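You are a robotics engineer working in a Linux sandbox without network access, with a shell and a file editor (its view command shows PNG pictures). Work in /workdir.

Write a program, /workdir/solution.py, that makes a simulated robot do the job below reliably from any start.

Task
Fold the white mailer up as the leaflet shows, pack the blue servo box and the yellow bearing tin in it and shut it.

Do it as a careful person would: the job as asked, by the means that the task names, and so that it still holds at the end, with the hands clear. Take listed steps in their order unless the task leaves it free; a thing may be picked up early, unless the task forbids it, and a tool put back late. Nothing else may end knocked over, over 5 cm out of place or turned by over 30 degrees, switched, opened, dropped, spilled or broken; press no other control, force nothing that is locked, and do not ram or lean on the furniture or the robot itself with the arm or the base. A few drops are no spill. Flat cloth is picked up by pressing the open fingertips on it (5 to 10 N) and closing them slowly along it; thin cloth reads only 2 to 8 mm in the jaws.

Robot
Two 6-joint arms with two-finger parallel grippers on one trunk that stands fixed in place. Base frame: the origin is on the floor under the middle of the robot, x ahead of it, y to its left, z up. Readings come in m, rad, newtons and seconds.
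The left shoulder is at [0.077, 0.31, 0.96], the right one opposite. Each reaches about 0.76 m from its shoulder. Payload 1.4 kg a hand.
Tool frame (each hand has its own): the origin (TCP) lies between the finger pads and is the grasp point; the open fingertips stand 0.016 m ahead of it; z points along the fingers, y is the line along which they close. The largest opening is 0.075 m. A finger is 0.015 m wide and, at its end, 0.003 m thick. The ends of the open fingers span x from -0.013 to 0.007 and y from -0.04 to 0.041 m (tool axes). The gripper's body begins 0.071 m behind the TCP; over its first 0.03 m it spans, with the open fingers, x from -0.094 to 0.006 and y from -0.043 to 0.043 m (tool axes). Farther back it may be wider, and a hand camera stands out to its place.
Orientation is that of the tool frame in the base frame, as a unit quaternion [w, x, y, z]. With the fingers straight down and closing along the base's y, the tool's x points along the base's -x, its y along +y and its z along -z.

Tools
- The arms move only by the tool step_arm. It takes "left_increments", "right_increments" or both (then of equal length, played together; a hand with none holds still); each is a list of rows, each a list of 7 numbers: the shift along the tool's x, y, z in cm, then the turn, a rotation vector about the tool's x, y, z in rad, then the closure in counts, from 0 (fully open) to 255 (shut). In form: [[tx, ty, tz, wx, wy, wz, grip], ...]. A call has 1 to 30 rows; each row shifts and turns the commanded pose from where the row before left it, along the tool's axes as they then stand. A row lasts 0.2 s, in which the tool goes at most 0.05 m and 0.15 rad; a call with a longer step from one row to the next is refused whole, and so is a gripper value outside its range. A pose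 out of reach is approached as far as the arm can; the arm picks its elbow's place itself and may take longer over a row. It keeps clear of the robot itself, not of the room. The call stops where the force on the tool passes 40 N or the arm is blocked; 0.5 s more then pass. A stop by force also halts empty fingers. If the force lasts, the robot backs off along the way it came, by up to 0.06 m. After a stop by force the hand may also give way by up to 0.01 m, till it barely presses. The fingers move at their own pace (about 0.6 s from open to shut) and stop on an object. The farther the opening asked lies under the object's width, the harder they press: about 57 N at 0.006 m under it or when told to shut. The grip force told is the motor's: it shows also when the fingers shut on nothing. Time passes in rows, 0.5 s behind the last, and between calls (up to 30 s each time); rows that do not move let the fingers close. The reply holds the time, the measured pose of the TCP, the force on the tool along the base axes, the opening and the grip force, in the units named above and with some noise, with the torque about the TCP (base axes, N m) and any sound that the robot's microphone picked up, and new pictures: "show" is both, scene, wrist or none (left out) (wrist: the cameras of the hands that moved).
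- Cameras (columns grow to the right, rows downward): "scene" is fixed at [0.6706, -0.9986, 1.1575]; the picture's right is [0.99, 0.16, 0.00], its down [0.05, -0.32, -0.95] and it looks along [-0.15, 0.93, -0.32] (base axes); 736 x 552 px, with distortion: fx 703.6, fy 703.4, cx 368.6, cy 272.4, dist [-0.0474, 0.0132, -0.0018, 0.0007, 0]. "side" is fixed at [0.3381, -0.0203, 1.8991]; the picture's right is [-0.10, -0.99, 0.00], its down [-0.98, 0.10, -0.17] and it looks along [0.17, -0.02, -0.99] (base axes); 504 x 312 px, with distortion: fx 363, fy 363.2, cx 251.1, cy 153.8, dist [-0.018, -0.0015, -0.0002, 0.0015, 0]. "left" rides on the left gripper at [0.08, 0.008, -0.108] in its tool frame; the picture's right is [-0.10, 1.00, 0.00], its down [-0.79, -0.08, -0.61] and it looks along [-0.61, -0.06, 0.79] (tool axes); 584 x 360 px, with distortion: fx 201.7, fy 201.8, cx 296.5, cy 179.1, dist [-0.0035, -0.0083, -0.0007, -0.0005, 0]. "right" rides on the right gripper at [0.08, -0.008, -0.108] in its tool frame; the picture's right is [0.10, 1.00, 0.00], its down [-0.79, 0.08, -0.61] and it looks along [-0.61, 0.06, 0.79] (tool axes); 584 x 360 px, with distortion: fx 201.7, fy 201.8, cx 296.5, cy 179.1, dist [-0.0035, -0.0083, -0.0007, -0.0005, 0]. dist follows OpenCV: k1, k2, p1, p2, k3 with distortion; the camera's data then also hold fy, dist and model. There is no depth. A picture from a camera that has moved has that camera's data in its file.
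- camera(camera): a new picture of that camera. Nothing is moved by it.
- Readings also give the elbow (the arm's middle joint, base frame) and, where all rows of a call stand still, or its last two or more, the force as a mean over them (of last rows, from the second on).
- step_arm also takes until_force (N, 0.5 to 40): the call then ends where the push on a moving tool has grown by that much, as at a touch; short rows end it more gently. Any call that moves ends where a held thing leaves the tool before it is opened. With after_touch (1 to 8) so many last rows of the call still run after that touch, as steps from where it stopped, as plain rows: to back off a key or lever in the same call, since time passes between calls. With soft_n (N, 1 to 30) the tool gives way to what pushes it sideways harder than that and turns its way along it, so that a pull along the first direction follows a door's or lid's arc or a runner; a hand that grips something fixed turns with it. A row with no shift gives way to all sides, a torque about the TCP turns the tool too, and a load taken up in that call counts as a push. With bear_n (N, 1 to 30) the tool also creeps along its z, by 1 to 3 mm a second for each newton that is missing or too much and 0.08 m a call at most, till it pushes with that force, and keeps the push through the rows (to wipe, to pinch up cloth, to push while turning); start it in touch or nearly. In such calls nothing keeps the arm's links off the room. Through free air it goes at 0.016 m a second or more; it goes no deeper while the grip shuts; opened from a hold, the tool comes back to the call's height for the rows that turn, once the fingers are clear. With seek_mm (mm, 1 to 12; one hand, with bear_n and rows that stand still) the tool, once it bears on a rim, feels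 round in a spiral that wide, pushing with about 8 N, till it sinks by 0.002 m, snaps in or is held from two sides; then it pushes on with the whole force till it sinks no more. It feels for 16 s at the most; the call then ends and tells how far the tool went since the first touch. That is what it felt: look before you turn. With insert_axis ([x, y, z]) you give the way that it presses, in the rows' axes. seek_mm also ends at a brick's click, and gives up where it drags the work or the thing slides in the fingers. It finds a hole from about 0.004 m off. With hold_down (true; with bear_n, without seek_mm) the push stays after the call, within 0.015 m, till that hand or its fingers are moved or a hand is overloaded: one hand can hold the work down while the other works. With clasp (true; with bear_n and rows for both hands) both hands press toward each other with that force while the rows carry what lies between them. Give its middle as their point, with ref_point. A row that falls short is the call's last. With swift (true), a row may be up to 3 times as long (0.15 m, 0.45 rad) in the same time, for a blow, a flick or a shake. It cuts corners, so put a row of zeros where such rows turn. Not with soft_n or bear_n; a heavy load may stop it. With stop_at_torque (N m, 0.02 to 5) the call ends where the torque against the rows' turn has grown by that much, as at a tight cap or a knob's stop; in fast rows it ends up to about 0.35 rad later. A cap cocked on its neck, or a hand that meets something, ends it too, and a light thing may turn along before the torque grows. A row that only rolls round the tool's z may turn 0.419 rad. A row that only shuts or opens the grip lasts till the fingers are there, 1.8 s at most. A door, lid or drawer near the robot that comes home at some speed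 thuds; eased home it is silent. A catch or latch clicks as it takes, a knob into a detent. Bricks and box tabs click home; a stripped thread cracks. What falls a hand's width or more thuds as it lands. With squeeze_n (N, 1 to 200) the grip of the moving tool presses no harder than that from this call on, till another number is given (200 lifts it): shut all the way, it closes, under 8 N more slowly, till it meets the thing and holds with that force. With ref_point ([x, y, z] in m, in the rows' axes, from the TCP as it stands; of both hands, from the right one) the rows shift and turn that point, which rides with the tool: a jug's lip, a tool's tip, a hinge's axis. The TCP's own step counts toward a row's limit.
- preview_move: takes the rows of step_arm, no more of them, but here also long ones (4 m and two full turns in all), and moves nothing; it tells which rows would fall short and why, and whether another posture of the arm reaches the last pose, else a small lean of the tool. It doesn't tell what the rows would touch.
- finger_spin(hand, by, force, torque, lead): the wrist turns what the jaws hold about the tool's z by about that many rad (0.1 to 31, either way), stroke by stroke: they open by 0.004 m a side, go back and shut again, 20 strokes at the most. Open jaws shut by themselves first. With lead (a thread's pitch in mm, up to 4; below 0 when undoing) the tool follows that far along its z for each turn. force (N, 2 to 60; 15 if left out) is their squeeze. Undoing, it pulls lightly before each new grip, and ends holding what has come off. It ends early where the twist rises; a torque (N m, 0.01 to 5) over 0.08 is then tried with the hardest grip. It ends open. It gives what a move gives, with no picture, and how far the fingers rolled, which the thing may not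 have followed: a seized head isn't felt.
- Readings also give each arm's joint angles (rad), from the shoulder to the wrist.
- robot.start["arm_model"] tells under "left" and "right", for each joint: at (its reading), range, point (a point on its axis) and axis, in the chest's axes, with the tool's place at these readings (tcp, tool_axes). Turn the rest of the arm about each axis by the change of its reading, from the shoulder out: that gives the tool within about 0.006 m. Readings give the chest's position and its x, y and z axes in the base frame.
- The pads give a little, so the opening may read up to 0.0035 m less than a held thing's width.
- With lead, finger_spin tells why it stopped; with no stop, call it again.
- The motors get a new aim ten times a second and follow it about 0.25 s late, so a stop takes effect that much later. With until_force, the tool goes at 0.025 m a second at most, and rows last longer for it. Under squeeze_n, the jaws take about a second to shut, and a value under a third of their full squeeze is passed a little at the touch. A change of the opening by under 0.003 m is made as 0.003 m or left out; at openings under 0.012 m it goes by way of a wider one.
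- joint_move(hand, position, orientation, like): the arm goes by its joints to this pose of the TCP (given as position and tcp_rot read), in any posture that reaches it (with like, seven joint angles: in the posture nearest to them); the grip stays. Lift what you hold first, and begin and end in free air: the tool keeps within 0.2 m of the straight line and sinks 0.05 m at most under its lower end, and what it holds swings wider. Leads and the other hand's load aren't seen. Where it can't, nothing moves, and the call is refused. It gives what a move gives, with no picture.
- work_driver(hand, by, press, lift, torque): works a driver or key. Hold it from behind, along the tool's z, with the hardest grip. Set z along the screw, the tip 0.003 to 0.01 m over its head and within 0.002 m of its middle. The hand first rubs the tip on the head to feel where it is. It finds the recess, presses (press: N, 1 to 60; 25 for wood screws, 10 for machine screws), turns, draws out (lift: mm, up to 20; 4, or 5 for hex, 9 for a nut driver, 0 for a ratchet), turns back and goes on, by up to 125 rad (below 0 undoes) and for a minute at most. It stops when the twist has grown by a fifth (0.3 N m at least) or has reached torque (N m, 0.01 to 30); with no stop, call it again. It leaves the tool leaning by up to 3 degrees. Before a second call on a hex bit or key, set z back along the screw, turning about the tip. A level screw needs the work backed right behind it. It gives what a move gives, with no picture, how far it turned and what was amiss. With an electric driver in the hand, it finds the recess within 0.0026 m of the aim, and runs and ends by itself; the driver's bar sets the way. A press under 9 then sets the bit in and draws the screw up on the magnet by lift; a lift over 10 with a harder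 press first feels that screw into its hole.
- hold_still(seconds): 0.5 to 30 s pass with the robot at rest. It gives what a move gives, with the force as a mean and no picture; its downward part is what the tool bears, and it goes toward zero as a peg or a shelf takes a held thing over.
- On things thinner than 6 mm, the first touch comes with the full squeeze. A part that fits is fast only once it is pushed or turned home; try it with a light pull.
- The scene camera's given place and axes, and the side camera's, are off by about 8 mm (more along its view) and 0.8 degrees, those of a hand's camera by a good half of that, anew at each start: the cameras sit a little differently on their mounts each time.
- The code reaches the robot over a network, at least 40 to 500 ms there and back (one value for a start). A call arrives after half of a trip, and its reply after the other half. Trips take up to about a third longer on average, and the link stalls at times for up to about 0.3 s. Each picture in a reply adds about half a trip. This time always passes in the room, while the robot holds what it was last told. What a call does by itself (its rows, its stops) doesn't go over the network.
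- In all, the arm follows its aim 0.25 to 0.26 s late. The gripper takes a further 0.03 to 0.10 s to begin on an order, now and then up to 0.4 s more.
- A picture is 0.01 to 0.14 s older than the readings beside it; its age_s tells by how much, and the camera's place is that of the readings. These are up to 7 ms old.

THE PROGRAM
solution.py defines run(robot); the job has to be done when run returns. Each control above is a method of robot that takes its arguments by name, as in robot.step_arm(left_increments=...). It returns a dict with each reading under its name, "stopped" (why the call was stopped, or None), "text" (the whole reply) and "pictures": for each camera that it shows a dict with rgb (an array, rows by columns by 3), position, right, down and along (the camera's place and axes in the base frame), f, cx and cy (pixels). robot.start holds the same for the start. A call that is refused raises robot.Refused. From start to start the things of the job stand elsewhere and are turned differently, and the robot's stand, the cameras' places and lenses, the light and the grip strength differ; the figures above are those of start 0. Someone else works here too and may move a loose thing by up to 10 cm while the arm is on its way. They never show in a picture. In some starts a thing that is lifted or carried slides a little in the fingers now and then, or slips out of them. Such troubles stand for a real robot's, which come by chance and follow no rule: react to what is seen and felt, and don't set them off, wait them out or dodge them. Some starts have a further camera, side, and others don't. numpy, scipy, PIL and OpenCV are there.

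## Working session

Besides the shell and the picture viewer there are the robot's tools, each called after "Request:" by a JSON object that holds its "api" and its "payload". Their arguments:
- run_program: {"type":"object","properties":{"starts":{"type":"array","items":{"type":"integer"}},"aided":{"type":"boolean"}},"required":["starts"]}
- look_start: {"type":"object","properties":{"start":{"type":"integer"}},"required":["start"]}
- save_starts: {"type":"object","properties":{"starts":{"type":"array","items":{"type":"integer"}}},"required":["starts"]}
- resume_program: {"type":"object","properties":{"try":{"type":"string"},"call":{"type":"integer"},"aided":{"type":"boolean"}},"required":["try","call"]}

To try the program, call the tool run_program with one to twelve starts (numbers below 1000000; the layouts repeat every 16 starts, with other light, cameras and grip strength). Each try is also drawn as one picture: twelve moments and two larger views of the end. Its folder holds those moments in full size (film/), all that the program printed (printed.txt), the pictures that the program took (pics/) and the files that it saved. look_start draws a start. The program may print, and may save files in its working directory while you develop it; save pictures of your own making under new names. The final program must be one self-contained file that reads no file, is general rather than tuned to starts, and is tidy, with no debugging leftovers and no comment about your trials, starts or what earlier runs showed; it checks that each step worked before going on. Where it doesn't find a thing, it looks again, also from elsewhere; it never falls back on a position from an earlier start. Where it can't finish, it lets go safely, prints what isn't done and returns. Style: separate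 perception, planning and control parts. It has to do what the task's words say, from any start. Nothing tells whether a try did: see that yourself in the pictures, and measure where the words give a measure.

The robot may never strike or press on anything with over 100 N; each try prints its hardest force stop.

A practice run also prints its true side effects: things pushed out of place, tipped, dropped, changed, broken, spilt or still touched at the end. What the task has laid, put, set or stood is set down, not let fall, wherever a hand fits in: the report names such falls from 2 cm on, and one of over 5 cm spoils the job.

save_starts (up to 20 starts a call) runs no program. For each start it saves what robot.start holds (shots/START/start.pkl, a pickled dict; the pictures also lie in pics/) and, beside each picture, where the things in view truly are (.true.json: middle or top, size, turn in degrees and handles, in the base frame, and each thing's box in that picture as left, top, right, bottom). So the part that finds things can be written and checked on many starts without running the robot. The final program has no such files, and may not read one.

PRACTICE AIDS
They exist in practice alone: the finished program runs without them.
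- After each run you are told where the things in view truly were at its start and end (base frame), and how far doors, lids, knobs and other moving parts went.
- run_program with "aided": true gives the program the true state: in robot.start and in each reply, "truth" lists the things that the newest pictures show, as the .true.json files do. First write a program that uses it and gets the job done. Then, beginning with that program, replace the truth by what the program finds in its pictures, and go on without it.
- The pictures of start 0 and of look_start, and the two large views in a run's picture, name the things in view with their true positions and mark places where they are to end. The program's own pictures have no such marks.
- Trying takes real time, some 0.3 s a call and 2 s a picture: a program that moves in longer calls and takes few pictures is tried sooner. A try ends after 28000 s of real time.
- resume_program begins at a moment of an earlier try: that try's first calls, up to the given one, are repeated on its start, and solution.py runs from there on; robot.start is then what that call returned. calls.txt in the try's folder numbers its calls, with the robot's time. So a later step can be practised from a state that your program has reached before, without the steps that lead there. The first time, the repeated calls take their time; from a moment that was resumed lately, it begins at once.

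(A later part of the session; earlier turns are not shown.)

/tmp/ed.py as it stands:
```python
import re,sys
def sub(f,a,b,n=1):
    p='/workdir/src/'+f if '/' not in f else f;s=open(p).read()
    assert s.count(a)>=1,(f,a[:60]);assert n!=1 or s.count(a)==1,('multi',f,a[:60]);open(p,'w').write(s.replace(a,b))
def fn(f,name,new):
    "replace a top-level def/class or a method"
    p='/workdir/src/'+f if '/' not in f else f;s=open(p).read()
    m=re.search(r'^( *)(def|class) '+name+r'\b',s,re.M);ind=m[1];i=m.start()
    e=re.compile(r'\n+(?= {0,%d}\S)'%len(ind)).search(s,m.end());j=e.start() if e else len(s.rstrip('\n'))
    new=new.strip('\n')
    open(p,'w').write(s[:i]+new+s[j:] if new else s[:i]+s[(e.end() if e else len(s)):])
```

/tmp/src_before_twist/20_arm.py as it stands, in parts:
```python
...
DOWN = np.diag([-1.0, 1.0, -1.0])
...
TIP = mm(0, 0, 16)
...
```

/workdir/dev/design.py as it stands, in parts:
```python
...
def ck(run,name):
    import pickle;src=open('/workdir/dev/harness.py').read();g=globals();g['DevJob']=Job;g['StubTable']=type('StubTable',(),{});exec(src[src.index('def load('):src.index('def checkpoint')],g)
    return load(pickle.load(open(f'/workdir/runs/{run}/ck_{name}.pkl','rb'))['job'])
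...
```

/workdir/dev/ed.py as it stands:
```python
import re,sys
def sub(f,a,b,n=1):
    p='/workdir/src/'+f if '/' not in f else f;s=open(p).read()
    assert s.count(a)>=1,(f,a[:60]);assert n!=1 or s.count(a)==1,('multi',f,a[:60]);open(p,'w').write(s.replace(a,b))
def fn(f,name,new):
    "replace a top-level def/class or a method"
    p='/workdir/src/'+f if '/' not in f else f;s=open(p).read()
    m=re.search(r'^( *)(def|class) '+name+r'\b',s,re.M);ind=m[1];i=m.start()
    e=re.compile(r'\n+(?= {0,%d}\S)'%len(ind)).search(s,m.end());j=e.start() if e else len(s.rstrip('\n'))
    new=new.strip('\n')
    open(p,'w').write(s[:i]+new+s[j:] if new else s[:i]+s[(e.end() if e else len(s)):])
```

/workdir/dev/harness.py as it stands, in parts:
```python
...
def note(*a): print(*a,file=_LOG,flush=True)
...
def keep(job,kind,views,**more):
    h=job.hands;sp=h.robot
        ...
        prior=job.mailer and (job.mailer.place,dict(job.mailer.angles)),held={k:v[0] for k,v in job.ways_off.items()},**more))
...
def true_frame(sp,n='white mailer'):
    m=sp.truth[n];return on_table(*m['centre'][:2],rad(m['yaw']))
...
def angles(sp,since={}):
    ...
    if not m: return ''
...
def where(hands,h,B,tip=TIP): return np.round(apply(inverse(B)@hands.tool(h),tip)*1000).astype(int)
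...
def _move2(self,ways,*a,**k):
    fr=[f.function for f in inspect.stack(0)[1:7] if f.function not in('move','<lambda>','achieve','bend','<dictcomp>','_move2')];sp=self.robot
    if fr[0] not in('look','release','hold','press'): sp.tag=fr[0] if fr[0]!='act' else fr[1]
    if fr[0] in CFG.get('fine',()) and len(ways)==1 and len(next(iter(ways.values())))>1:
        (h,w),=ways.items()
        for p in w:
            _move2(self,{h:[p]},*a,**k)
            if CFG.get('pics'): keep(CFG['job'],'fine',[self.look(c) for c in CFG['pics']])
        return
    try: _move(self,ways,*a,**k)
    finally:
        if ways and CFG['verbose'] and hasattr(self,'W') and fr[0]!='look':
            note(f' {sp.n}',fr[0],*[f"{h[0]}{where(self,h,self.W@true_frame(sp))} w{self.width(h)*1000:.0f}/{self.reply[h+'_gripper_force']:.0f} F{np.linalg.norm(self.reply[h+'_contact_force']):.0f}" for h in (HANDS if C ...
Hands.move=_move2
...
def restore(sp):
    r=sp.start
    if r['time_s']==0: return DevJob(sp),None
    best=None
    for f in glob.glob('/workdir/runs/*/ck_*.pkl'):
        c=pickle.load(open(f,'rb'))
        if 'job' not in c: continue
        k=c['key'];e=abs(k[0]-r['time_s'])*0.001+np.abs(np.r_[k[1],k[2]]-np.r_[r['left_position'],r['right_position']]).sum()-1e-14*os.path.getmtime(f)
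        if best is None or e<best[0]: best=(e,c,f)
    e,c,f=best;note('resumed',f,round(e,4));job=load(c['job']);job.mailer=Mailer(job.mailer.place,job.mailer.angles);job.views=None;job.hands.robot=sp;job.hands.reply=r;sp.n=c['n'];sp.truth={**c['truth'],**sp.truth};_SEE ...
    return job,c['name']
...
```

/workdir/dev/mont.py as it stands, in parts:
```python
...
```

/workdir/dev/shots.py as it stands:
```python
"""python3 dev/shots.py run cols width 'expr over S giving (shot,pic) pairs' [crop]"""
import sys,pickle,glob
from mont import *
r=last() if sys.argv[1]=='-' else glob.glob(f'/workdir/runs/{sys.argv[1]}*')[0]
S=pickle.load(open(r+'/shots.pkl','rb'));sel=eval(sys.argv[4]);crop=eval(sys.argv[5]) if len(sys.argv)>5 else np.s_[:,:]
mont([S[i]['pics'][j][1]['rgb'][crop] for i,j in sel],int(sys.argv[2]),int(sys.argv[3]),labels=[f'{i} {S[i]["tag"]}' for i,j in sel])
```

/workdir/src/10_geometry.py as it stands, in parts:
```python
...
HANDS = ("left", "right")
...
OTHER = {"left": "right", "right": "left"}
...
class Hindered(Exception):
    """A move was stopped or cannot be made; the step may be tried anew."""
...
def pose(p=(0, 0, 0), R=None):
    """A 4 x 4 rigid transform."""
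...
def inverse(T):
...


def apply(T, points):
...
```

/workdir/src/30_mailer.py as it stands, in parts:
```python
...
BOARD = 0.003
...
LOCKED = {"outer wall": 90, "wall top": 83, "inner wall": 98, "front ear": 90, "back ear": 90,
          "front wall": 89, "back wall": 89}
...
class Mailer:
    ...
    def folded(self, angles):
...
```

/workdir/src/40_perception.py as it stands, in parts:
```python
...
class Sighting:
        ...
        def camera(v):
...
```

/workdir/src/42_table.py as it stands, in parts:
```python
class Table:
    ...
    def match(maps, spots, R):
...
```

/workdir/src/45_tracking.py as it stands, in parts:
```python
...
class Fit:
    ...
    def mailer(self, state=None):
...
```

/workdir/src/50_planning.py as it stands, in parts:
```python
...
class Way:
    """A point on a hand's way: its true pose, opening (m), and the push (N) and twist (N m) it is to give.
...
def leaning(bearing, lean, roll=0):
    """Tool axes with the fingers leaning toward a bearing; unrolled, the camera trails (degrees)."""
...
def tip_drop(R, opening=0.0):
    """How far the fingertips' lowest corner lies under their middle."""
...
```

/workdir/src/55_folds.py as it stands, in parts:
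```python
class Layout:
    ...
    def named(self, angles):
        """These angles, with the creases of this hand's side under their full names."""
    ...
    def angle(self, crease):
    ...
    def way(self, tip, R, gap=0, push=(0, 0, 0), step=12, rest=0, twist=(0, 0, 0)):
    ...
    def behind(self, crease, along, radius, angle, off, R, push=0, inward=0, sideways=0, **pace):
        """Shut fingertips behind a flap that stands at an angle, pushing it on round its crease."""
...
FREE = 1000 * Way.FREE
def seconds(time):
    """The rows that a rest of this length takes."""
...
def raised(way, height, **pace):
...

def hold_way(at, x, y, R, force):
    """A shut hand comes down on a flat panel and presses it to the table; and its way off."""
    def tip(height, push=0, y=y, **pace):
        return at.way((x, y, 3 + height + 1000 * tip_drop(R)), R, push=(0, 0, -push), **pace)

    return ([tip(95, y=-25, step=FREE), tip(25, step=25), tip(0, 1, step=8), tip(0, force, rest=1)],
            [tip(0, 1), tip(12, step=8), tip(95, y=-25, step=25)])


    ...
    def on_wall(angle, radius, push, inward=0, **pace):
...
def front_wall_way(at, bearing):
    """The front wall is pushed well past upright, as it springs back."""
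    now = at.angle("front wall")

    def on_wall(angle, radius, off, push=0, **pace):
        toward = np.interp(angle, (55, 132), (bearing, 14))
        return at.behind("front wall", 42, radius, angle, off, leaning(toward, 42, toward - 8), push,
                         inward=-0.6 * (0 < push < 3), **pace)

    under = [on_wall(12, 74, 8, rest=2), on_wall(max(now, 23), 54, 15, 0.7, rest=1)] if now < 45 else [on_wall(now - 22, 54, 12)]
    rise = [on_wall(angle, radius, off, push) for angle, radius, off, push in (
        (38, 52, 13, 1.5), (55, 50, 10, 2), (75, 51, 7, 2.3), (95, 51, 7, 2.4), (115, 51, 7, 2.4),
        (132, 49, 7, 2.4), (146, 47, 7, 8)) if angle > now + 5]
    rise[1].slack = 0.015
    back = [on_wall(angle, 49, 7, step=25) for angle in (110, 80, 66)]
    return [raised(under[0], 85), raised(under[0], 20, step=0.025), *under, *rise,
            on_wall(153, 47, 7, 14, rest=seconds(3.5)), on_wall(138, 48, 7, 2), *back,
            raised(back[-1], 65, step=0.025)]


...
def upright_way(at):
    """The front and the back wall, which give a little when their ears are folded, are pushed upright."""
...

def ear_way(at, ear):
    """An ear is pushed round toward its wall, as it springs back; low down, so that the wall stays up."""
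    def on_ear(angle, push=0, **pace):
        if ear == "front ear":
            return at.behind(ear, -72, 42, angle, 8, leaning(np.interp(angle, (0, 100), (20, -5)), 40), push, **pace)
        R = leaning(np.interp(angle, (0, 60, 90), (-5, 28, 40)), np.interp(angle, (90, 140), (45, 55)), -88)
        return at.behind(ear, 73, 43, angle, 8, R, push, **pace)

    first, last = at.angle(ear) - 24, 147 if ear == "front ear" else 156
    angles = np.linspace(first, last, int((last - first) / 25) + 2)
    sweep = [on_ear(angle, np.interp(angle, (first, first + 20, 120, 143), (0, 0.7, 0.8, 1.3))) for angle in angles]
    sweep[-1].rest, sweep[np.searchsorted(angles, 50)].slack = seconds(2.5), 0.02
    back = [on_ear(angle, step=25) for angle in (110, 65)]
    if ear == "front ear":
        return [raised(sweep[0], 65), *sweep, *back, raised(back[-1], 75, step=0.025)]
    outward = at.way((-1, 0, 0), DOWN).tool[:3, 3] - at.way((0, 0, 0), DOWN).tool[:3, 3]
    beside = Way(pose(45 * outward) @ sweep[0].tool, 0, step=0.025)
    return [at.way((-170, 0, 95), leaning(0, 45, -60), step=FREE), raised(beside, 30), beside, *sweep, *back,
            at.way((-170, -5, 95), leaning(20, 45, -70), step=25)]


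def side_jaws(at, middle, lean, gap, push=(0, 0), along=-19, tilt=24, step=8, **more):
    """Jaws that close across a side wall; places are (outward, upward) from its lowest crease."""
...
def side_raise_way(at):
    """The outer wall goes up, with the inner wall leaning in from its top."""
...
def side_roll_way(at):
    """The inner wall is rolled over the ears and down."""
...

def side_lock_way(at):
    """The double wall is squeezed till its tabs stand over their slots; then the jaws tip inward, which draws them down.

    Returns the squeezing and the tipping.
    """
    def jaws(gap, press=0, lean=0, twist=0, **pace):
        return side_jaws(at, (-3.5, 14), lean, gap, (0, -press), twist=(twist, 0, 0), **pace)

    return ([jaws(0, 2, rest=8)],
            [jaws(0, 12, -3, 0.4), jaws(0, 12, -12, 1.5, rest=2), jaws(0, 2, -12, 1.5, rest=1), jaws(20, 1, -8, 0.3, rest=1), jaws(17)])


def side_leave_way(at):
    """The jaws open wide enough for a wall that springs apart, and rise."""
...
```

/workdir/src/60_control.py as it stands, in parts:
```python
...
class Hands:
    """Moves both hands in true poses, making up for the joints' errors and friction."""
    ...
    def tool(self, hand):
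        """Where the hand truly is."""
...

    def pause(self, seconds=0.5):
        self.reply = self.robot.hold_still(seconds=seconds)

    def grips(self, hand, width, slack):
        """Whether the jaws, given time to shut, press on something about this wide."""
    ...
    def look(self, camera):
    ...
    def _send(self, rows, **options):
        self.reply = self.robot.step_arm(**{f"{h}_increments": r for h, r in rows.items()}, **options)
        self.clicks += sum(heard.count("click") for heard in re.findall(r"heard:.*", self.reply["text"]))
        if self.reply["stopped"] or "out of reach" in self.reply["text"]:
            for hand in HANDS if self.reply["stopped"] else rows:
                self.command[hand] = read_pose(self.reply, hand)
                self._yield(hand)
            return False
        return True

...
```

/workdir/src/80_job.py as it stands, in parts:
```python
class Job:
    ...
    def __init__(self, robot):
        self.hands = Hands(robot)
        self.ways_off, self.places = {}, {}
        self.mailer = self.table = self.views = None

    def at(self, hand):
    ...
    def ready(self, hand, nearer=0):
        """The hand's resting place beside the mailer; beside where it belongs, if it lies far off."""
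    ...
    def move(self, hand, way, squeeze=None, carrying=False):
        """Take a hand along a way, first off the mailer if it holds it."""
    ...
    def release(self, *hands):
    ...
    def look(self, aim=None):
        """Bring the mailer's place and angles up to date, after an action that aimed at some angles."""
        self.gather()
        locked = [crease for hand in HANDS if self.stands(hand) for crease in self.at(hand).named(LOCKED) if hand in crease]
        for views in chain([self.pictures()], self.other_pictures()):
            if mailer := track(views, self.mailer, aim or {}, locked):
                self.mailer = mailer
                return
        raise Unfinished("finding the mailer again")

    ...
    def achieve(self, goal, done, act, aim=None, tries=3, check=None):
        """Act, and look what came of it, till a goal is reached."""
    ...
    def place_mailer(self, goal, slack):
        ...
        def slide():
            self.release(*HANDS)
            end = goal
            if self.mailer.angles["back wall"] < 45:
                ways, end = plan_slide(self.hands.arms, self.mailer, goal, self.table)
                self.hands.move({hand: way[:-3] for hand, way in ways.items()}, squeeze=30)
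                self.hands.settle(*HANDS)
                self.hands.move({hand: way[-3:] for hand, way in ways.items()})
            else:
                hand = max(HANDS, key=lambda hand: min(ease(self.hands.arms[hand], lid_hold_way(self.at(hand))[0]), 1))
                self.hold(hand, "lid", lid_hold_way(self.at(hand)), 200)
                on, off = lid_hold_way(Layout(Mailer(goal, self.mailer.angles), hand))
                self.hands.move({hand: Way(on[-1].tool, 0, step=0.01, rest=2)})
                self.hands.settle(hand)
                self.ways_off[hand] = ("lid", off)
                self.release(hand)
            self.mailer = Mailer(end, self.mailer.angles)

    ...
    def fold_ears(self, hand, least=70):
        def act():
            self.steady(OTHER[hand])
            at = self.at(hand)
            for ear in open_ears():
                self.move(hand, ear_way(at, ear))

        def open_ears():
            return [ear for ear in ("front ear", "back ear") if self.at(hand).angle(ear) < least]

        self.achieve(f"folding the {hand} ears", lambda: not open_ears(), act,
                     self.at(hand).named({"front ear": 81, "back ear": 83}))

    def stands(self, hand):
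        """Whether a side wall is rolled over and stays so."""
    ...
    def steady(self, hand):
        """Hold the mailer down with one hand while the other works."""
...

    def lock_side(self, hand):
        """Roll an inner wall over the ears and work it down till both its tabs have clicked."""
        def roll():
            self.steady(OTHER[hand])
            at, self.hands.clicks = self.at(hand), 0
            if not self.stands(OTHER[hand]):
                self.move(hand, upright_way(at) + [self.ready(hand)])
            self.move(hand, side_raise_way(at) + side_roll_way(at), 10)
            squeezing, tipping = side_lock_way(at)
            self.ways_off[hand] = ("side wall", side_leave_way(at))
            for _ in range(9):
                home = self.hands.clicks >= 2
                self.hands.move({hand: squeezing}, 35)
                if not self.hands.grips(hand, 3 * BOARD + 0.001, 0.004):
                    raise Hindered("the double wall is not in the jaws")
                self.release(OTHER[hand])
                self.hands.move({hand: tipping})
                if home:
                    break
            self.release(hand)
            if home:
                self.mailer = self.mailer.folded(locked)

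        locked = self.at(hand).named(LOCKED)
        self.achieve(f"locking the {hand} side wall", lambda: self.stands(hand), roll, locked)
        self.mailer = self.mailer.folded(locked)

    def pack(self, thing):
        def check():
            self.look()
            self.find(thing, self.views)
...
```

```bash
cd /workdir/dev; python3 - <<'E'
from ed import *
sub('55_folds.py','def ear_way(at, ear):','def ear_way(at, ear, radius):')
sub('55_folds.py','at.behind(ear, -72, 42, angle','at.behind(ear, -72, radius, angle')
sub('55_folds.py','at.behind(ear, 73, 43, angle','at.behind(ear, 73, radius, angle')
sub('55_folds.py','(0, 0.7, 0.8, 1.3))) for angle','(0, 30, 34, 55)) / radius) for angle')
sub('80_job.py','''            at = self.at(hand)
            for ear in open_ears():
                self.move(hand, ear_way(at, ear))
''','''            at, radius = self.at(hand), next(radii)
            for ear in open_ears():
                self.move(hand, ear_way(at, ear, radius))
''')
sub('80_job.py','''        self.achieve(f"folding the {hand} ears", lambda: not open_ears(), act,
                     self.at(hand).named({"front ear": 81, "back ear": 83}))''','''        radii = iter((37, 31, 40, 27))
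        self.achieve(f"folding the {hand} ears", lambda: not open_ears(), act,
                     self.at(hand).named({"front ear": 81, "back ear": 83}), tries=4)''')
E
cat > x.py <<'E'
CFG.update(verbose=True,stop='ears')
_send=Hands._send
def _send2(self,rows,**o):
    sp=self.robot
    def show(t): note('   ',t,sp.n,'r',where(self,'right',self.W@true_frame(sp)),np.round(self.reply['right_contact_force']),np.round(self.reply['right_position'],4),'l',where(self,'left',self.W@true_frame(sp)),np.round(self.reply['left_contact_force']),angles(sp,_SEEN))
    if sp.n==162:
        show('before');r=rows['left']
        for a,b in ((0,6),(6,7),(7,8),(8,9),(9,10),(10,30)):
            if r[a:b]:
                ok=_send(self,{'left':r[a:b]},**o);sp.camera(camera='scene');show(b)
                if not ok: return ok
        return ok
    return _send(self,rows,**o)
Hands._send=_send2
E
./mk dev/x.py
```

```text
(no output)
```

Request:
{"api": "resume_program", "payload": {"try": "110_start13", "call": 129, "aided": true}}

```text
start 13: the program ran to its end; ended at 724 s after 101 calls; force stops 0; side effects: parcel is still touched; picture: runs/112_start13/film.png
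truly, at the start (base frame, m): white mailer middle [0.317, -0.038, 0.741], turned -121.0 degrees; blue servo box middle [0.408, 0.28, 0.75], turned 88.0 degrees; white mailer inside top [0.321, -0.04, 0.743], turned -121.0 degrees; yellow bearing tin middle [0.461, -0.342, 0.748], turned 95.0 degrees; white mailer left front ear middle [0.307, 0.109, 0.741], turned to -0.0 degrees (shut 90.0, open 0.0); white mailer left outer wall middle [0.384, 0.072, 0.741], turned to -0.0 degrees (shut 90.0, open 0.0); white mailer left wall top middle [0.401, 0.1, 0.741], turned to 0.0 degrees (shut 90.0, open 0.0); white mailer left inner wall middle [0.418, 0.127, 0.741], turned to 0.0 degrees (shut 90.0, open 0.0); white mailer front wall middle [0.244, 0.007, 0.741], turned to 0.0 degrees (shut 90.0, open 0.0); white mailer left back ear middle [0.452, 0.021, 0.741], turned to 0.0 degrees (shut 90.0, open 0.0); white mailer back wall middle [0.391, -0.082, 0.741], turned to -0.0 degrees (shut 90.0, open 0.0); white mailer right front ear middle [0.183, -0.096, 0.741], turned to -0.0 degrees (shut 90.0, open 0.0); white mailer left lid wing middle [0.52, -0.034, 0.741], turned to 0.0 degrees (shut 90.0, open 0.0); white mailer right outer wall middle [0.251, -0.147, 0.741], turned to -0.0 degrees (shut 90.0, open 0.0); white mailer lid middle [0.463, -0.126, 0.741], turned to -0.0 degrees (shut 90.0, open 0.0); white mailer right back ear middle [0.328, -0.184, 0.741], turned to 0.0 degrees (shut 90.0, open 0.0)
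truly, at the end (base frame, m): white mailer middle [0.421, -0.016, 0.741], turned -95.0 degrees; blue servo box middle [0.403, 0.411, 0.75], turned 19.0 degrees; white mailer inside top [0.425, -0.016, 0.743], turned -95.0 degrees; yellow bearing tin middle [0.458, -0.423, 0.748], turned 78.0 degrees; white mailer back wall middle [0.483, -0.022, 0.771], turned to 80.6 degrees (shut 90.0, open 0.0); white mailer front wall middle [0.36, -0.01, 0.77], turned to 80.4 degrees (shut 90.0, open 0.0); white mailer right outer wall middle [0.41, -0.143, 0.742], turned to 0.4 degrees (shut 90.0, open 0.0); white mailer right back ear middle [0.475, -0.141, 0.769], turned to -8.6 degrees (shut 90.0, open 0.0); white mailer right front ear middle [0.349, -0.13, 0.769], turned to -0.8 degrees (shut 90.0, open 0.0); white mailer right wall top middle [0.407, -0.176, 0.742], turned to 0.7 degrees (shut 90.0, open 0.0); white mailer lid middle [0.496, -0.023, 0.854], turned to 0.8 degrees (shut 90.0, open 0.0); white mailer right lid wing middle [0.486, -0.131, 0.855], turned to 0.1 degrees (shut 90.0, open 0.0); white mailer left inner wall middle [0.439, 0.174, 0.753], turned to 22.0 degrees (shut 90.0, open 0.0); white mailer left lid wing middle [0.502, 0.085, 0.855], turned to 9.6 degrees (shut 90.0, open 0.0); white mailer right inner wall middle [0.404, -0.206, 0.754], turned to 23.6 degrees (shut 90.0, open 0.0); white mailer left front ear middle [0.378, 0.108, 0.77], turned to 14.8 degrees (shut 90.0, open 0.0)
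truly, parts that move: white mailer left front ear turns from 90 (shut) to 0 (open) degrees: -0 at the start, -2.4 to 28.3 on the way, 14.8 at the end; white mailer left outer wall turns from 90 (shut) to 0 (open) degrees: -0 at the start, -2.5 to 5.2 on the way, 0 at the end; white mailer left wall top turns from 90 (shut) to 0 (open) degrees: 0 at the start, -0.5 to 5.7 on the way, 1.1 at the end; white mailer left inner wall turns from 90 (shut) to 0 (open) degrees: 0 at the start, 0 to 49.2 on the way, 22 at the end; white mailer front wall turns from 90 (shut) to 0 (open) degrees: 0 at the start, 0 to 135.8 on the way, 80.4 at the end; white mailer left back ear turns from 90 (shut) to 0 (open) degrees: 0 at the start, -22.1 to 0.1 on the way, -5 at the end; white mailer back wall turns from 90 (shut) to 0 (open) degrees: -0 at the start, -0.4 to 146.3 on the way, 80.6 at the end; white mailer right front ear turns from 90 (shut) to 0 (open) degrees: -0 at the start, -2.4 to 0.9 on the way, -0.8 at the end
```

```bash
cd /workdir/dev; tail -n +18 ../runs/112_start13/log.txt | sed 's/  */ /g'| cut -c1-170
```

```text
 before 162 r [40 18 11] [-1. -2. 20.] [ 0.4242 -0.0515 0.7574] l [ -38 -100 34] [-4. -1. -2.] FW=44 @414,-4,-91
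 6 164 r [40 17 11] [-1. -1. 21.] [ 0.4269 -0.0501 0.757 ] l [-37 -55 49] [-7. 2. 1.] FW=96 BW=81 @420,-2,-94
 7 166 r [40 17 11] [-1. -1. 19.] [ 0.427 -0.0501 0.757 ] l [-36 -51 44] [-9. 2. 4.] FW=102 @420,-2,-94
 8 168 r [40 17 11] [-1. -0. 20.] [ 0.427 -0.0501 0.757 ] l [-36 -49 39] [-7. 1. 3.] FW=106 @420,-2,-94
 9 170 r [40 17 11] [-1. -0. 20.] [ 0.4271 -0.0501 0.757 ] l [-39 -41 26] [-9. -2. 6.] FW=131 @420,-2,-94
 10 172 r [40 17 11] [-1. -2. 19.] [ 0.4271 -0.0501 0.7569] l [-40 -39 24] [-8. -2. 10.] FW=136 @420,-2,-94
 30 174 r [40 17 11] [-1. -1. 21.] [ 0.4271 -0.0501 0.7569] l [-40 -41 26] [-0. -1. 3.] @420,-2,-94
 175 front_wall l[-32 -91 108] w0/41 F3 FW=80 @420,-2,-94
 176 gather l[-184 -43 138] w0/41 F2 @420,-2,-94
LOOK 179 [3] q0.35 FW=82 @416,3,-93
== walls call 180 t=539
 181 act l[-126 -47 15] w0/40 F10 FW=103 LFE=19 @420,-2,-94 tilt 1
While folding the left ears: the left hand was held back.
 182 back_off l[-166 -48 100] w20/0 F3 FW=80 LFE=5 @421,-2,-95
 183 back_off r[ 42 -28 103] w0/14 F2 @421,-2,-95
 184 gather l[-189 -28 139] w0/42 F1 r[192 -20 141] w0/14 F2 @421,-2,-95
LOOK 188 [4] q0.37 LFE=5 @416,2,-94
 189 hold r[40 9 10] w0/14 F22 @421,-2,-95
 191 act l[-105 -53 95] w0/42 F4 @431,1,-100
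 195 act l[-162 -29 93] w0/43 F4 @431,1,-100
 196 gather l[-180 -50 139] w0/42 F3 @431,1,-100
LOOK 199 [5] q0.33 @425,5,-100
 200 release r[192 -23 140] w0/14 F1 @431,1,-100
 201 hold l[-67 59 118] w2/55 F4 BW=88 LLW=2 @426,-3,-101
 202 slide l[-66 56 118] w2/55 F3 @411,-8,-91
 203 settle l[-66 56 118] w2/54 F1 @408,-8,-91
 204 release l[-201 24 137] w0/40 F2 LLW=10 @408,-9,-91
 205 gather l[-193 -25 138] w0/40 F2 r[187 -21 141] w0/14 F3 @408,-9,-91
LOOK 209 [6] q0.36 @403,-5,-90
 210 hold r[39 8 10] w0/15 F22 @408,-9,-91
 212 act l[-121 -46 96] w0/40 F2 BW=82 LFE=12 @420,-16,-94
 216 act l[-173 -28 94] w0/40 F3 @420,-16,-94
 217 gather l[-193 -50 138] w0/40 F2 @420,-16,-94
LOOK 220 [7] q0.33 LFE=15 LBE=-3 @415,-11,-94
 222 act l[-114 -40 95] w0/39 F3 @421,-16,-95
 226 act l[-170 -9 93] w0/40 F2 LBE=-5 @421,-16,-95
 227 gather l[-189 -29 138] w0/40 F2 @421,-16,-95
LOOK 230 [8] q0.33 @416,-11,-94
 1969, in achieve
 raise Unfinished(goal)
<run_path>.Unfinished: folding the left ears

END FW=80 BW=81 LFE=15 LBE=-5 LLW=10 LIW=22 RBE=-9 RIW=24 @421,-16,-95 calls 230 real 539 from 22:57:12
```

```bash
cd /workdir/dev; cat > x.py <<'E'
CFG.update(verbose=True,fine=('act',),pics=('scene','left'))
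def main(sp):
    def act(): 
        job.steady('right')
        for ear in ('back ear','front ear'):
            w=ear_way(job.at('left'),ear,40)
            for p in w:
                p.slack=None;note('   goal',np.round(apply(inverse(job.hands.W@true_frame(sp))@p.tool,TIP)*1000));job.hands.move({'left':p})
                keep(job,'fine',[job.hands.look(c) for c in ('scene','left')])
    job,name=restore(sp);CFG['job']=job;note(np.round((inverse(job.hands.W@true_frame(sp))@job.mailer.place)[:2,3]*1000,1),job.mailer.angles);act()
E
./mk dev/x.py
```

```text
(no output)
```

Request:
{"api": "resume_program", "payload": {"try": "112_start13", "call": 180, "aided": true}}

```text
start 13: the program ran to its end; ended at 539 s after 0 calls; force stops 0; side effects: parcel is still touched; picture: runs/113_start13/film.png
truly, at the start (base frame, m): white mailer middle [0.317, -0.038, 0.741], turned -121.0 degrees; blue servo box middle [0.408, 0.28, 0.75], turned 88.0 degrees; white mailer inside top [0.321, -0.04, 0.743], turned -121.0 degrees; yellow bearing tin middle [0.461, -0.342, 0.748], turned 95.0 degrees; white mailer left front ear middle [0.307, 0.109, 0.741], turned to -0.0 degrees (shut 90.0, open 0.0); white mailer left outer wall middle [0.384, 0.072, 0.741], turned to -0.0 degrees (shut 90.0, open 0.0); white mailer left wall top middle [0.401, 0.1, 0.741], turned to 0.0 degrees (shut 90.0, open 0.0); white mailer left inner wall middle [0.418, 0.127, 0.741], turned to 0.0 degrees (shut 90.0, open 0.0); white mailer front wall middle [0.244, 0.007, 0.741], turned to 0.0 degrees (shut 90.0, open 0.0); white mailer left back ear middle [0.452, 0.021, 0.741], turned to 0.0 degrees (shut 90.0, open 0.0); white mailer back wall middle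 [0.391, -0.082, 0.741], turned to -0.0 degrees (shut 90.0, open 0.0); white mailer right front ear middle [0.183, -0.096, 0.741], turned to -0.0 degrees (shut 90.0, open 0.0); white mailer left lid wing middle [0.52, -0.034, 0.741], turned to 0.0 degrees (shut 90.0, open 0.0); white mailer right outer wall middle [0.251, -0.147, 0.741], turned to -0.0 degrees (shut 90.0, open 0.0); white mailer lid middle [0.463, -0.126, 0.741], turned to -0.0 degrees (shut 90.0, open 0.0); white mailer right back ear middle [0.328, -0.184, 0.741], turned to 0.0 degrees (shut 90.0, open 0.0)
truly, at the end (base frame, m): white mailer middle [0.42, -0.002, 0.741], turned -94.0 degrees; blue servo box middle [0.403, 0.411, 0.75], turned 19.0 degrees; white mailer inside top [0.424, -0.002, 0.743], turned -94.0 degrees; yellow bearing tin middle [0.458, -0.423, 0.748], turned 78.0 degrees; white mailer back wall middle [0.481, -0.007, 0.771], turned to 81.3 degrees (shut 90.0, open 0.0); white mailer right outer wall middle [0.41, -0.13, 0.741], turned to 0.0 degrees (shut 90.0, open 0.0); white mailer right back ear middle [0.475, -0.126, 0.769], turned to -8.8 degrees (shut 90.0, open 0.0); white mailer front wall middle [0.359, 0.003, 0.77], turned to 80.4 degrees (shut 90.0, open 0.0); white mailer right front ear middle [0.349, -0.117, 0.769], turned to -0.9 degrees (shut 90.0, open 0.0); white mailer right wall top middle [0.408, -0.162, 0.742], turned to 0.8 degrees (shut 90.0, open 0.0); white mailer lid middle [0.492, -0.008, 0.854], turned to 1.0 degrees (shut 90.0, open 0.0); white mailer right lid wing middle [0.484, -0.116, 0.855], turned to 0.1 degrees (shut 90.0, open 0.0); white mailer left front ear middle [0.368, 0.122, 0.769], turned to -0.9 degrees (shut 90.0, open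 0.0); white mailer right inner wall middle [0.405, -0.192, 0.754], turned to 23.7 degrees (shut 90.0, open 0.0); white mailer left inner wall middle [0.435, 0.189, 0.752], turned to 22.0 degrees (shut 90.0, open 0.0); white mailer left lid wing middle [0.497, 0.101, 0.856], turned to 9.9 degrees (shut 90.0, open 0.0)
truly, parts that move: white mailer left front ear turns from 90 (shut) to 0 (open) degrees: -0 at the start, -2.4 to -0 on the way, -0.9 at the end; white mailer left outer wall turns from 90 (shut) to 0 (open) degrees: -0 at the start, -0.1 to 0.2 on the way, 0.1 at the end; white mailer left wall top turns from 90 (shut) to 0 (open) degrees: 0 at the start, -0.5 to 0 on the way, -0.5 at the end; white mailer left inner wall turns from 90 (shut) to 0 (open) degrees: 0 at the start, 0 to 22 on the way, 22 at the end; white mailer front wall turns from 90 (shut) to 0 (open) degrees: 0 at the start, 0 to 135.8 on the way, 80.4 at the end; white mailer left back ear turns from 90 (shut) to 0 (open) degrees: 0 at the start, -22.1 to 0 on the way, -8.8 at the end; white mailer back wall turns from 90 (shut) to 0 (open) degrees: -0 at the start, -0 to 146.3 on the way, 81.3 at the end; white mailer right front ear turns from 90 (shut) to 0 (open) degrees: -0 at the start, -2.4 to 0.9 on the way, -0.9 at the end
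```

```bash
cd /workdir/dev; cat ../runs/113_start13/log.txt | cut -c1-200
```

```text
resumed /workdir/runs/112_start13/ck_walls.pkl 0.001
[-0.4  1.3] {'front wall': np.float64(81.7), 'back wall': np.float64(84.5), 'lid': np.float64(-2.9000000000000004), 'tuck flap': np.float64(-1.2999999999999998), 'left front ear': np.float64(-1.0), 'l
   goal [-170.    1.   95.]
   goal',np.round(apply(inverse(job.hands.W@true_frame(sp))@p.tool,TIP)*1000));job.hands.move({'left':p})
                                                                                                      ~~~~~~~~~~~~~~^^^^^^^^^^^^
  File "solution.py", line 2272, in _move2
    if fr[0] in CFG.get('fine',()) and len(ways)==1 and len(next(iter(ways.values())))>1:
                                                        ~~~^^^^^^^^^^^^^^^^^^^^^^^^^^^
TypeError: object of type 'Way' has no len()

END FW=80 BW=81 LBE=-9 LLW=10 LIW=22 RBE=-9 RIW=24 @420,-2,-94 calls 180 real 0 from 23:10:57
```

```bash
cd /workdir/dev; python3 - <<'E'
s=open('harness.py').read()
s=s.replace('''    if fr[0] in CFG.get('fine',()) and len(ways)==1 and len(next(iter(ways.values())))>1:''','''    if fr[0] in CFG.get('fine',()) and len(ways)==1 and isinstance(next(iter(ways.values())),list) and len(next(iter(ways.values())))>1:''')
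s=s.replace('''            _move2(self,{h:[p]},*a,**k)
''','''            CFG['goal']=np.round(apply(inverse(self.W@true_frame(sp))@getattr(p,'tool',p),TIP)*1000).astype(int);_move2(self,{h:[p]},*a,**k)
''')
s=s.replace("for h in (HANDS if CFG.get('both') else ways)],angles(sp,_SEEN))","for h in (HANDS if CFG.get('both') else ways)],*([f\"g{CFG.pop('goal')}\"] if 'goal' in CFG else []),angles(sp,_SEEN))")
s=s.replace("keep(CFG['job'],'fine',[self.look(c) for c in CFG['pics']])","keep(CFG['job'],'fine',[self.look(c) for c in CFG['pics']]);note('      >',len(SHOTS)-1,angles(sp,_SEEN).split('@')[0]) if 0 else 0")
open('harness.py','w').write(s)
E
cat > x.py <<'E'
CFG.update(verbose=True,fine=('act',),pics=('scene','left'))
def main(sp):
    def act(): 
        job.steady('right')
        for ear in ('back ear','front ear'):
            w=ear_way(job.at('left'),ear,40)
            for p in w: p.slack=None
            job.hands.move({'left':w})
    job,name=restore(sp);CFG['job']=job;act()
E
./mk dev/x.py; cat > lg <<'E'
#!/bin/bash
# dev/lg [run] [from line] [width]: the log of the last run, compact
d=$(ls -d /workdir/runs/${1:-}* | sort -t/ -k4 -n | tail -1); tail -n +${2:-1} $d/log.txt | sed 's/  */ /g;s/\[ /[/g;s/stopped in //;s/; the commanded pose is now the measured one//;s/approached as far as the arm can: //' | grep -v -E "^ [0-9]+ gather" | awk '{m=match($0,/ @[-0-9,]+/); if(m){t=substr($0,RSTART,RLENGTH); if(t==last) sub(/ @[-0-9,]+/,""); last=t} print}' | cut -c1-${3:-150}
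E
chmod +x lg
```

```text
(no output)
```

Request:
{"api": "resume_program", "payload": {"try": "112_start13", "call": 180, "aided": true}}

```text
start 13: the program ran to its end; ended at 607 s after 81 calls; force stops 0; side effects: parcel is still touched; picture: runs/114_start13/film.png
truly, at the start (base frame, m): white mailer middle [0.317, -0.038, 0.741], turned -121.0 degrees; blue servo box middle [0.408, 0.28, 0.75], turned 88.0 degrees; white mailer inside top [0.321, -0.04, 0.743], turned -121.0 degrees; yellow bearing tin middle [0.461, -0.342, 0.748], turned 95.0 degrees; white mailer left front ear middle [0.307, 0.109, 0.741], turned to -0.0 degrees (shut 90.0, open 0.0); white mailer left outer wall middle [0.384, 0.072, 0.741], turned to -0.0 degrees (shut 90.0, open 0.0); white mailer left wall top middle [0.401, 0.1, 0.741], turned to 0.0 degrees (shut 90.0, open 0.0); white mailer left inner wall middle [0.418, 0.127, 0.741], turned to 0.0 degrees (shut 90.0, open 0.0); white mailer front wall middle [0.244, 0.007, 0.741], turned to 0.0 degrees (shut 90.0, open 0.0); white mailer left back ear middle [0.452, 0.021, 0.741], turned to 0.0 degrees (shut 90.0, open 0.0); white mailer back wall middle [0.391, -0.082, 0.741], turned to -0.0 degrees (shut 90.0, open 0.0); white mailer right front ear middle [0.183, -0.096, 0.741], turned to -0.0 degrees (shut 90.0, open 0.0); white mailer left lid wing middle [0.52, -0.034, 0.741], turned to 0.0 degrees (shut 90.0, open 0.0); white mailer right outer wall middle [0.251, -0.147, 0.741], turned to -0.0 degrees (shut 90.0, open 0.0); white mailer lid middle [0.463, -0.126, 0.741], turned to -0.0 degrees (shut 90.0, open 0.0); white mailer right back ear middle [0.328, -0.184, 0.741], turned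 to 0.0 degrees (shut 90.0, open 0.0)
truly, at the end (base frame, m): white mailer middle [0.42, -0.002, 0.741], turned -94.0 degrees; blue servo box middle [0.403, 0.411, 0.75], turned 19.0 degrees; white mailer inside top [0.424, -0.003, 0.743], turned -94.0 degrees; yellow bearing tin middle [0.458, -0.423, 0.748], turned 78.0 degrees; white mailer back wall middle [0.485, -0.007, 0.77], turned to 72.6 degrees (shut 90.0, open 0.0); white mailer left front ear middle [0.389, 0.098, 0.775], turned to 84.2 degrees (shut 90.0, open 0.0); white mailer right outer wall middle [0.41, -0.13, 0.742], turned to 0.1 degrees (shut 90.0, open 0.0); white mailer right back ear middle [0.479, -0.127, 0.767], turned to -8.7 degrees (shut 90.0, open 0.0); white mailer front wall middle [0.357, 0.003, 0.77], turned to 76.0 degrees (shut 90.0, open 0.0); white mailer left back ear middle [0.469, 0.09, 0.776], turned to 88.3 degrees (shut 90.0, open 0.0); white mailer right front ear middle [0.347, -0.117, 0.769], turned to -0.8 degrees (shut 90.0, open 0.0); white mailer left outer wall middle [0.43, 0.125, 0.741], turned to 0.0 degrees (shut 90.0, open 0.0); white mailer left wall top middle [0.433, 0.158, 0.742], turned to 0.4 degrees (shut 90.0, open 0.0); white mailer left inner wall middle [0.435, 0.188, 0.753], turned to 22.0 degrees (shut 90.0, open 0.0); white mailer left lid wing middle [0.515, 0.099, 0.852], turned to 9.9 degrees (shut 90.0, open 0.0); white mailer right wall top middle [0.408, -0.163, 0.742], turned to 0.7 degrees (shut 90.0, open 0.0)
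truly, parts that move: white mailer left front ear turns from 90 (shut) to 0 (open) degrees: -0 at the start, -0.9 to 148.1 on the way, 84.2 at the end; white mailer left outer wall turns from 90 (shut) to 0 (open) degrees: -0 at the start, -0.2 to -0 on the way, 0 at the end; white mailer left wall top turns from 90 (shut) to 0 (open) degrees: 0 at the start, -0.5 to 0.4 on the way, 0.4 at the end; white mailer left inner wall turns from 90 (shut) to 0 (open) degrees: 0 at the start, 0 to 22 on the way, 22 at the end; white mailer front wall turns from 90 (shut) to 0 (open) degrees: 0 at the start, 0 to 95.2 on the way, 76 at the end; white mailer left back ear turns from 90 (shut) to 0 (open) degrees: 0 at the start, -8.8 to 155.2 on the way, 88.3 at the end; white mailer back wall turns from 90 (shut) to 0 (open) degrees: -0 at the start, -0 to 81.6 on the way, 72.6 at the end; white mailer right front ear turns from 90 (shut) to 0 (open) degrees: -0 at the start, -0.9 to -0 on the way, -0.8 at the end
```

```bash
cd /workdir/dev; ./lg; python3 shots.py - 4 400 "[(i,j) for i in (5,7,17,18) for j in (0,1)]"
```

```text
resumed /workdir/runs/112_start13/ck_walls.pkl 0.001
 181 act l[-170 2 94] w0/41 F4 g[-170 1 95] @420,-2,-94
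 184 act l[-169 86 44] w0/41 F5 g[-170 87 45]
 187 act l[-169 85 13] w0/41 F8 g[-170 87 15]
 190 act l[-126 86 13] w0/41 F4 g[-125 87 15]
 193 act l[-133 69 13] w0/41 F7 g[-134 73 17] LBE=-0
 196 act l[-135 57 16] w0/41 F6 g[-136 57 18] LBE=15
 199 act l[-133 44 18] w0/41 F6 g[-132 41 20] LBE=32
 202 act l[-122 30 19] w0/40 F4 g[-121 28 21] LBE=58
 205 act l[-108 21 20] w0/41 F5 g[-107 20 22] LBE=81
 208 act l[-91 20 21] w0/41 F3 g[-90 19 22] LBE=105
 211 act l[-73 24 21] w0/40 F3 g[-74 24 21] LBE=127
 214 act l[-62 39 21] w0/40 F4 g[-62 36 20] BW=73 LBE=155
 217 act l[-89 19 21] w0/41 F5 g[-89 19 22] LBE=106
 220 act l[-120 27 19] w0/40 F4 g[-120 26 21] LBE=88
 223 act l[-170 -4 94] w0/41 F3 g[-170 -4 95]
 226 act l[-128 -82 77] w0/41 F4 g[-128 -82 78]
 229 act l[-129 -83 11] w0/41 F3 g[-128 -82 13]
 232 act l[-134 -64 15] w0/41 F4 g[-135 -66 16] FW=87 LFE=8
 235 act l[-134 -54 15] w0/41 F4 g[-135 -49 18] FW=94 LFE=13
 238 act l[-132 -45 15] w0/41 F8 g[-128 -33 20] LFE=28
 241 act l[-133 -45 15] w0/41 F12 g[-115 -22 22]
 244 act l[-121 -34 16] w0/41 F7 g[-98 -17 23] FW=92 LFE=58
 247 act l[-85 -25 18] w0/41 F4 g[-81 -20 22] FW=88 LFE=122
 250 act l[-68 -36 17] w0/41 F3 g[-66 -29 21] FW=78 LFE=148
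 253 act l[-90 -17 21] w0/40 F4 g[-89 -18 23] LFE=104
 256 act l[-120 -25 20] w0/40 F5 g[-120 -25 22] LFE=84
 259 act l[-120 -25 94] w0/40 F3 g[-120 -25 97]
END FW=76 BW=73 LFE=84 LBE=88 LLW=10 LIW=22 RBE=-9 RIW=24 calls 261 real 141 from 23:12:12
```

View /tmp/a.png

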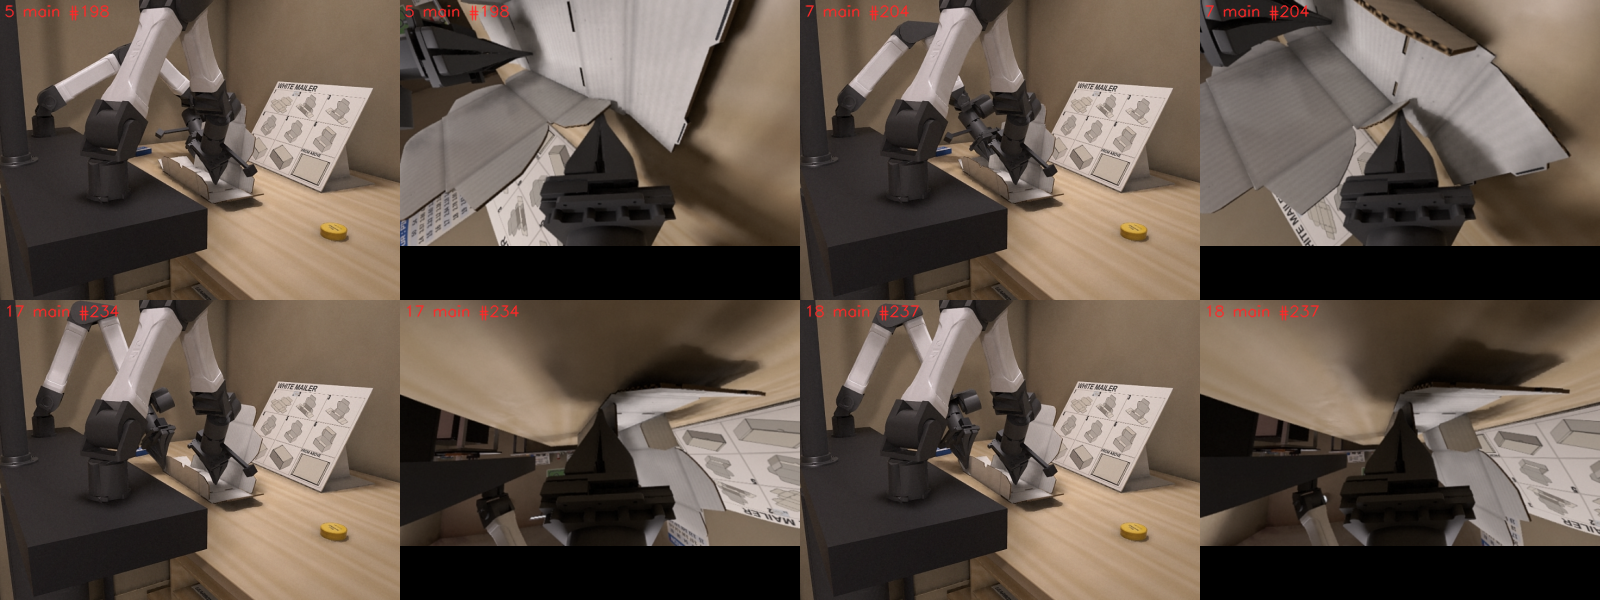

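```bash
cd /workdir/dev; python3 - <<'E'
from ed import *
fn('55_folds.py','ear_way','''def ear_way(at, ear, radius):
    """An ear is pushed round toward its wall, as it springs back.

    The finger pushes low down, so that the wall stays up, and rises on the way, so that the ear
    does not scrape over the side flap.
    """
    def on_ear(angle, push=0, **pace):
        along = 72 + np.interp(angle, (0, 30, 60, 100, 147), (0, 6, 8, 6, 0))
        if ear == "front ear":
            return at.behind(ear, -along, radius, angle, 8, leaning(np.interp(angle, (0, 100), (20, -5)), 40), push, **pace)
        R = leaning(np.interp(angle, (0, 60, 90), (-5, 28, 40)), np.interp(angle, (90, 140), (45, 55)), -88)
        return at.behind(ear, along, radius, angle, 8, R, push, **pace)

    first, last = at.angle(ear) - 26, 147 if ear == "front ear" else 156
    angles = np.linspace(first, last, int((last - first) / 25) + 2)
    sweep = [on_ear(angle, np.interp(angle, (first, first + 20, 120, 143), (0, 30, 34, 55)) / radius) for angle in angles]
    sweep[-1].rest, sweep[np.searchsorted(angles, 50)].slack = seconds(2.5), 0.02
    back = [on_ear(angle, step=25) for angle in (110, 65)]
    if ear == "front ear":
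        return [raised(sweep[0], 65), *sweep, *back, raised(back[-1], 75, step=0.025)]
    outward = at.way((-1, 0, 0), DOWN).tool[:3, 3] - at.way((0, 0, 0), DOWN).tool[:3, 3]
    beside = Way(pose(45 * outward) @ sweep[0].tool, 0, step=0.025)
    return [at.way((-170, 0, 95), leaning(0, 45, -60), step=FREE), raised(beside, 30), beside, *sweep, *back,
            at.way((-170, -5, 95), leaning(20, 45, -70), step=25)]
''')
sub('80_job.py','for ear in ("front ear", "back ear") if','for ear in ("back ear", "front ear") if')
sub('80_job.py','iter((37, 31, 40, 27))','iter((39, 34, 42, 30))')
fn('55_folds.py','hold_way','''def hold_way(at, x, y, R, force):
    """A shut hand comes down on a flat panel and presses it to the table; and its way off."""
    def tip(height, push=0, x=x, y=y, **pace):
        return at.way((x, y, 3 + height + 1000 * tip_drop(R)), R, push=(0, 0, -push), **pace)

    return ([tip(95, x=min(x, -60), y=-25, step=FREE), tip(25, step=25), tip(0, 1, step=7), tip(0, force, rest=1)],
            [tip(0, 1), tip(12, step=8), tip(95, x=min(x, -75), y=-25, step=25)])
''')
sub('55_folds.py','under = [on_wall(12, 74, 8, rest=2),','under = [on_wall(12, 74, 8, step=6, rest=1),')
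sub('60_control.py','''    def pause(self, seconds=0.5):
        self.reply = self.robot.hold_still(seconds=seconds)
''','''    def _take(self, reply):
        self.reply = reply
        self.clicks += sum(heard.count("click") for heard in re.findall(r"heard:.*", reply["text"]))

    def pause(self, seconds=0.5):
        self._take(self.robot.hold_still(seconds=seconds))
''')
sub('60_control.py','''        self.reply = self.robot.step_arm(**{f"{h}_increments": r for h, r in rows.items()}, **options)
        self.clicks += sum(heard.count("click") for heard in re.findall(r"heard:.*", self.reply["text"]))
''','''        self._take(self.robot.step_arm(**{f"{h}_increments": r for h, r in rows.items()}, **options))
''')
fn('80_job.py','lock_side','''    def lock_side(self, hand):
        """Roll an inner wall over the ears and work it down till both its tabs have clicked."""
        def roll():
            self.steady(OTHER[hand])
            at = self.at(hand)
            if self.stands(hand):
                self.move(hand, side_straddle_way(at), 10)
            else:
                self.hands.clicks = 0
                if OTHER[hand] not in self.locked:
                    self.move(hand, upright_way(at) + [self.ready(hand)])
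                self.move(hand, side_raise_way(at) + side_roll_way(at), 10)
            squeezing, tipping = side_lock_way(at)
            self.ways_off[hand] = ("side wall", side_leave_way(at))
            for _ in range(9):
                home = self.hands.clicks >= 2
                self.hands.move({hand: squeezing}, 35)
                if not self.hands.grips(hand, 3 * BOARD + 0.001, 0.004):
                    raise Hindered("the double wall is not in the jaws")
                self.release(OTHER[hand])
                self.hands.move({hand: tipping})
                if home:
                    self.locked.add(hand)
                    self.mailer = self.mailer.folded(angles)
                    break
            self.release(hand)

        angles = self.at(hand).named(LOCKED)
        self.achieve(f"locking the {hand} side wall", lambda: hand in self.locked, roll, angles, tries=4)
''')
sub('80_job.py','''locked = [crease for hand in HANDS if self.stands(hand) for crease''','''locked = [crease for hand in self.locked for crease''')
sub('80_job.py','self.ways_off, self.places = {}, {}','self.ways_off, self.places, self.locked = {}, {}, set()')
sub('55_folds.py','''def side_lock_way(at):''','''def side_straddle_way(at):
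    """The jaws come down over a side wall that is rolled over already."""
    return [side_jaws(at, (-8, 100), 0, 60, step=FREE), side_jaws(at, (-8, 20), 0, 60, step=12),
            side_jaws(at, (-8, 14), 0, 28, (0, -1), rest=1)]


def side_lock_way(at):''')
s=open('harness.py').read()
s=s.replace("job.views=None;","job.views=None;job.__dict__.setdefault('locked',{h for h in HANDS if job.stands(h)});")
open('harness.py','w').write(s)
E
cat ed.py; grep -n "def lock_side" -A8 ../src/80_job.py | head -20; cat > x.py <<'E'
CFG.update(verbose=True,stop='ears')
E
./mk dev/x.py
```

```text
import re,sys
def sub(f,a,b,n=1):
    p='/workdir/src/'+f if '/' not in f else f;s=open(p).read()
    assert s.count(a)>=1,(f,a[:60]);assert n!=1 or s.count(a)==1,('multi',f,a[:60]);open(p,'w').write(s.replace(a,b))
def fn(f,name,new):
    "replace a top-level def/class or a method"
    p='/workdir/src/'+f if '/' not in f else f;s=open(p).read()
    m=re.search(r'^( *)(def|class) '+name+r'\b',s,re.M);ind=m[1];i=m.start()
    e=re.compile(r'\n+(?= {0,%d}\S)'%len(ind)).search(s,m.end());j=e.start() if e else len(s.rstrip('\n'))
    new=new.strip('\n')
    open(p,'w').write(s[:i]+new+s[j:] if new else s[:i]+s[(e.end() if e else len(s)):])
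262:    def lock_side(self, hand):
263-        """Roll an inner wall over the ears and work it down till both its tabs have clicked."""
264-        def roll():
265-            self.steady(OTHER[hand])
266-            at = self.at(hand)
267-            if self.stands(hand):
268-                self.move(hand, side_straddle_way(at), 10)
269-            else:
270-                self.hands.clicks = 0
```

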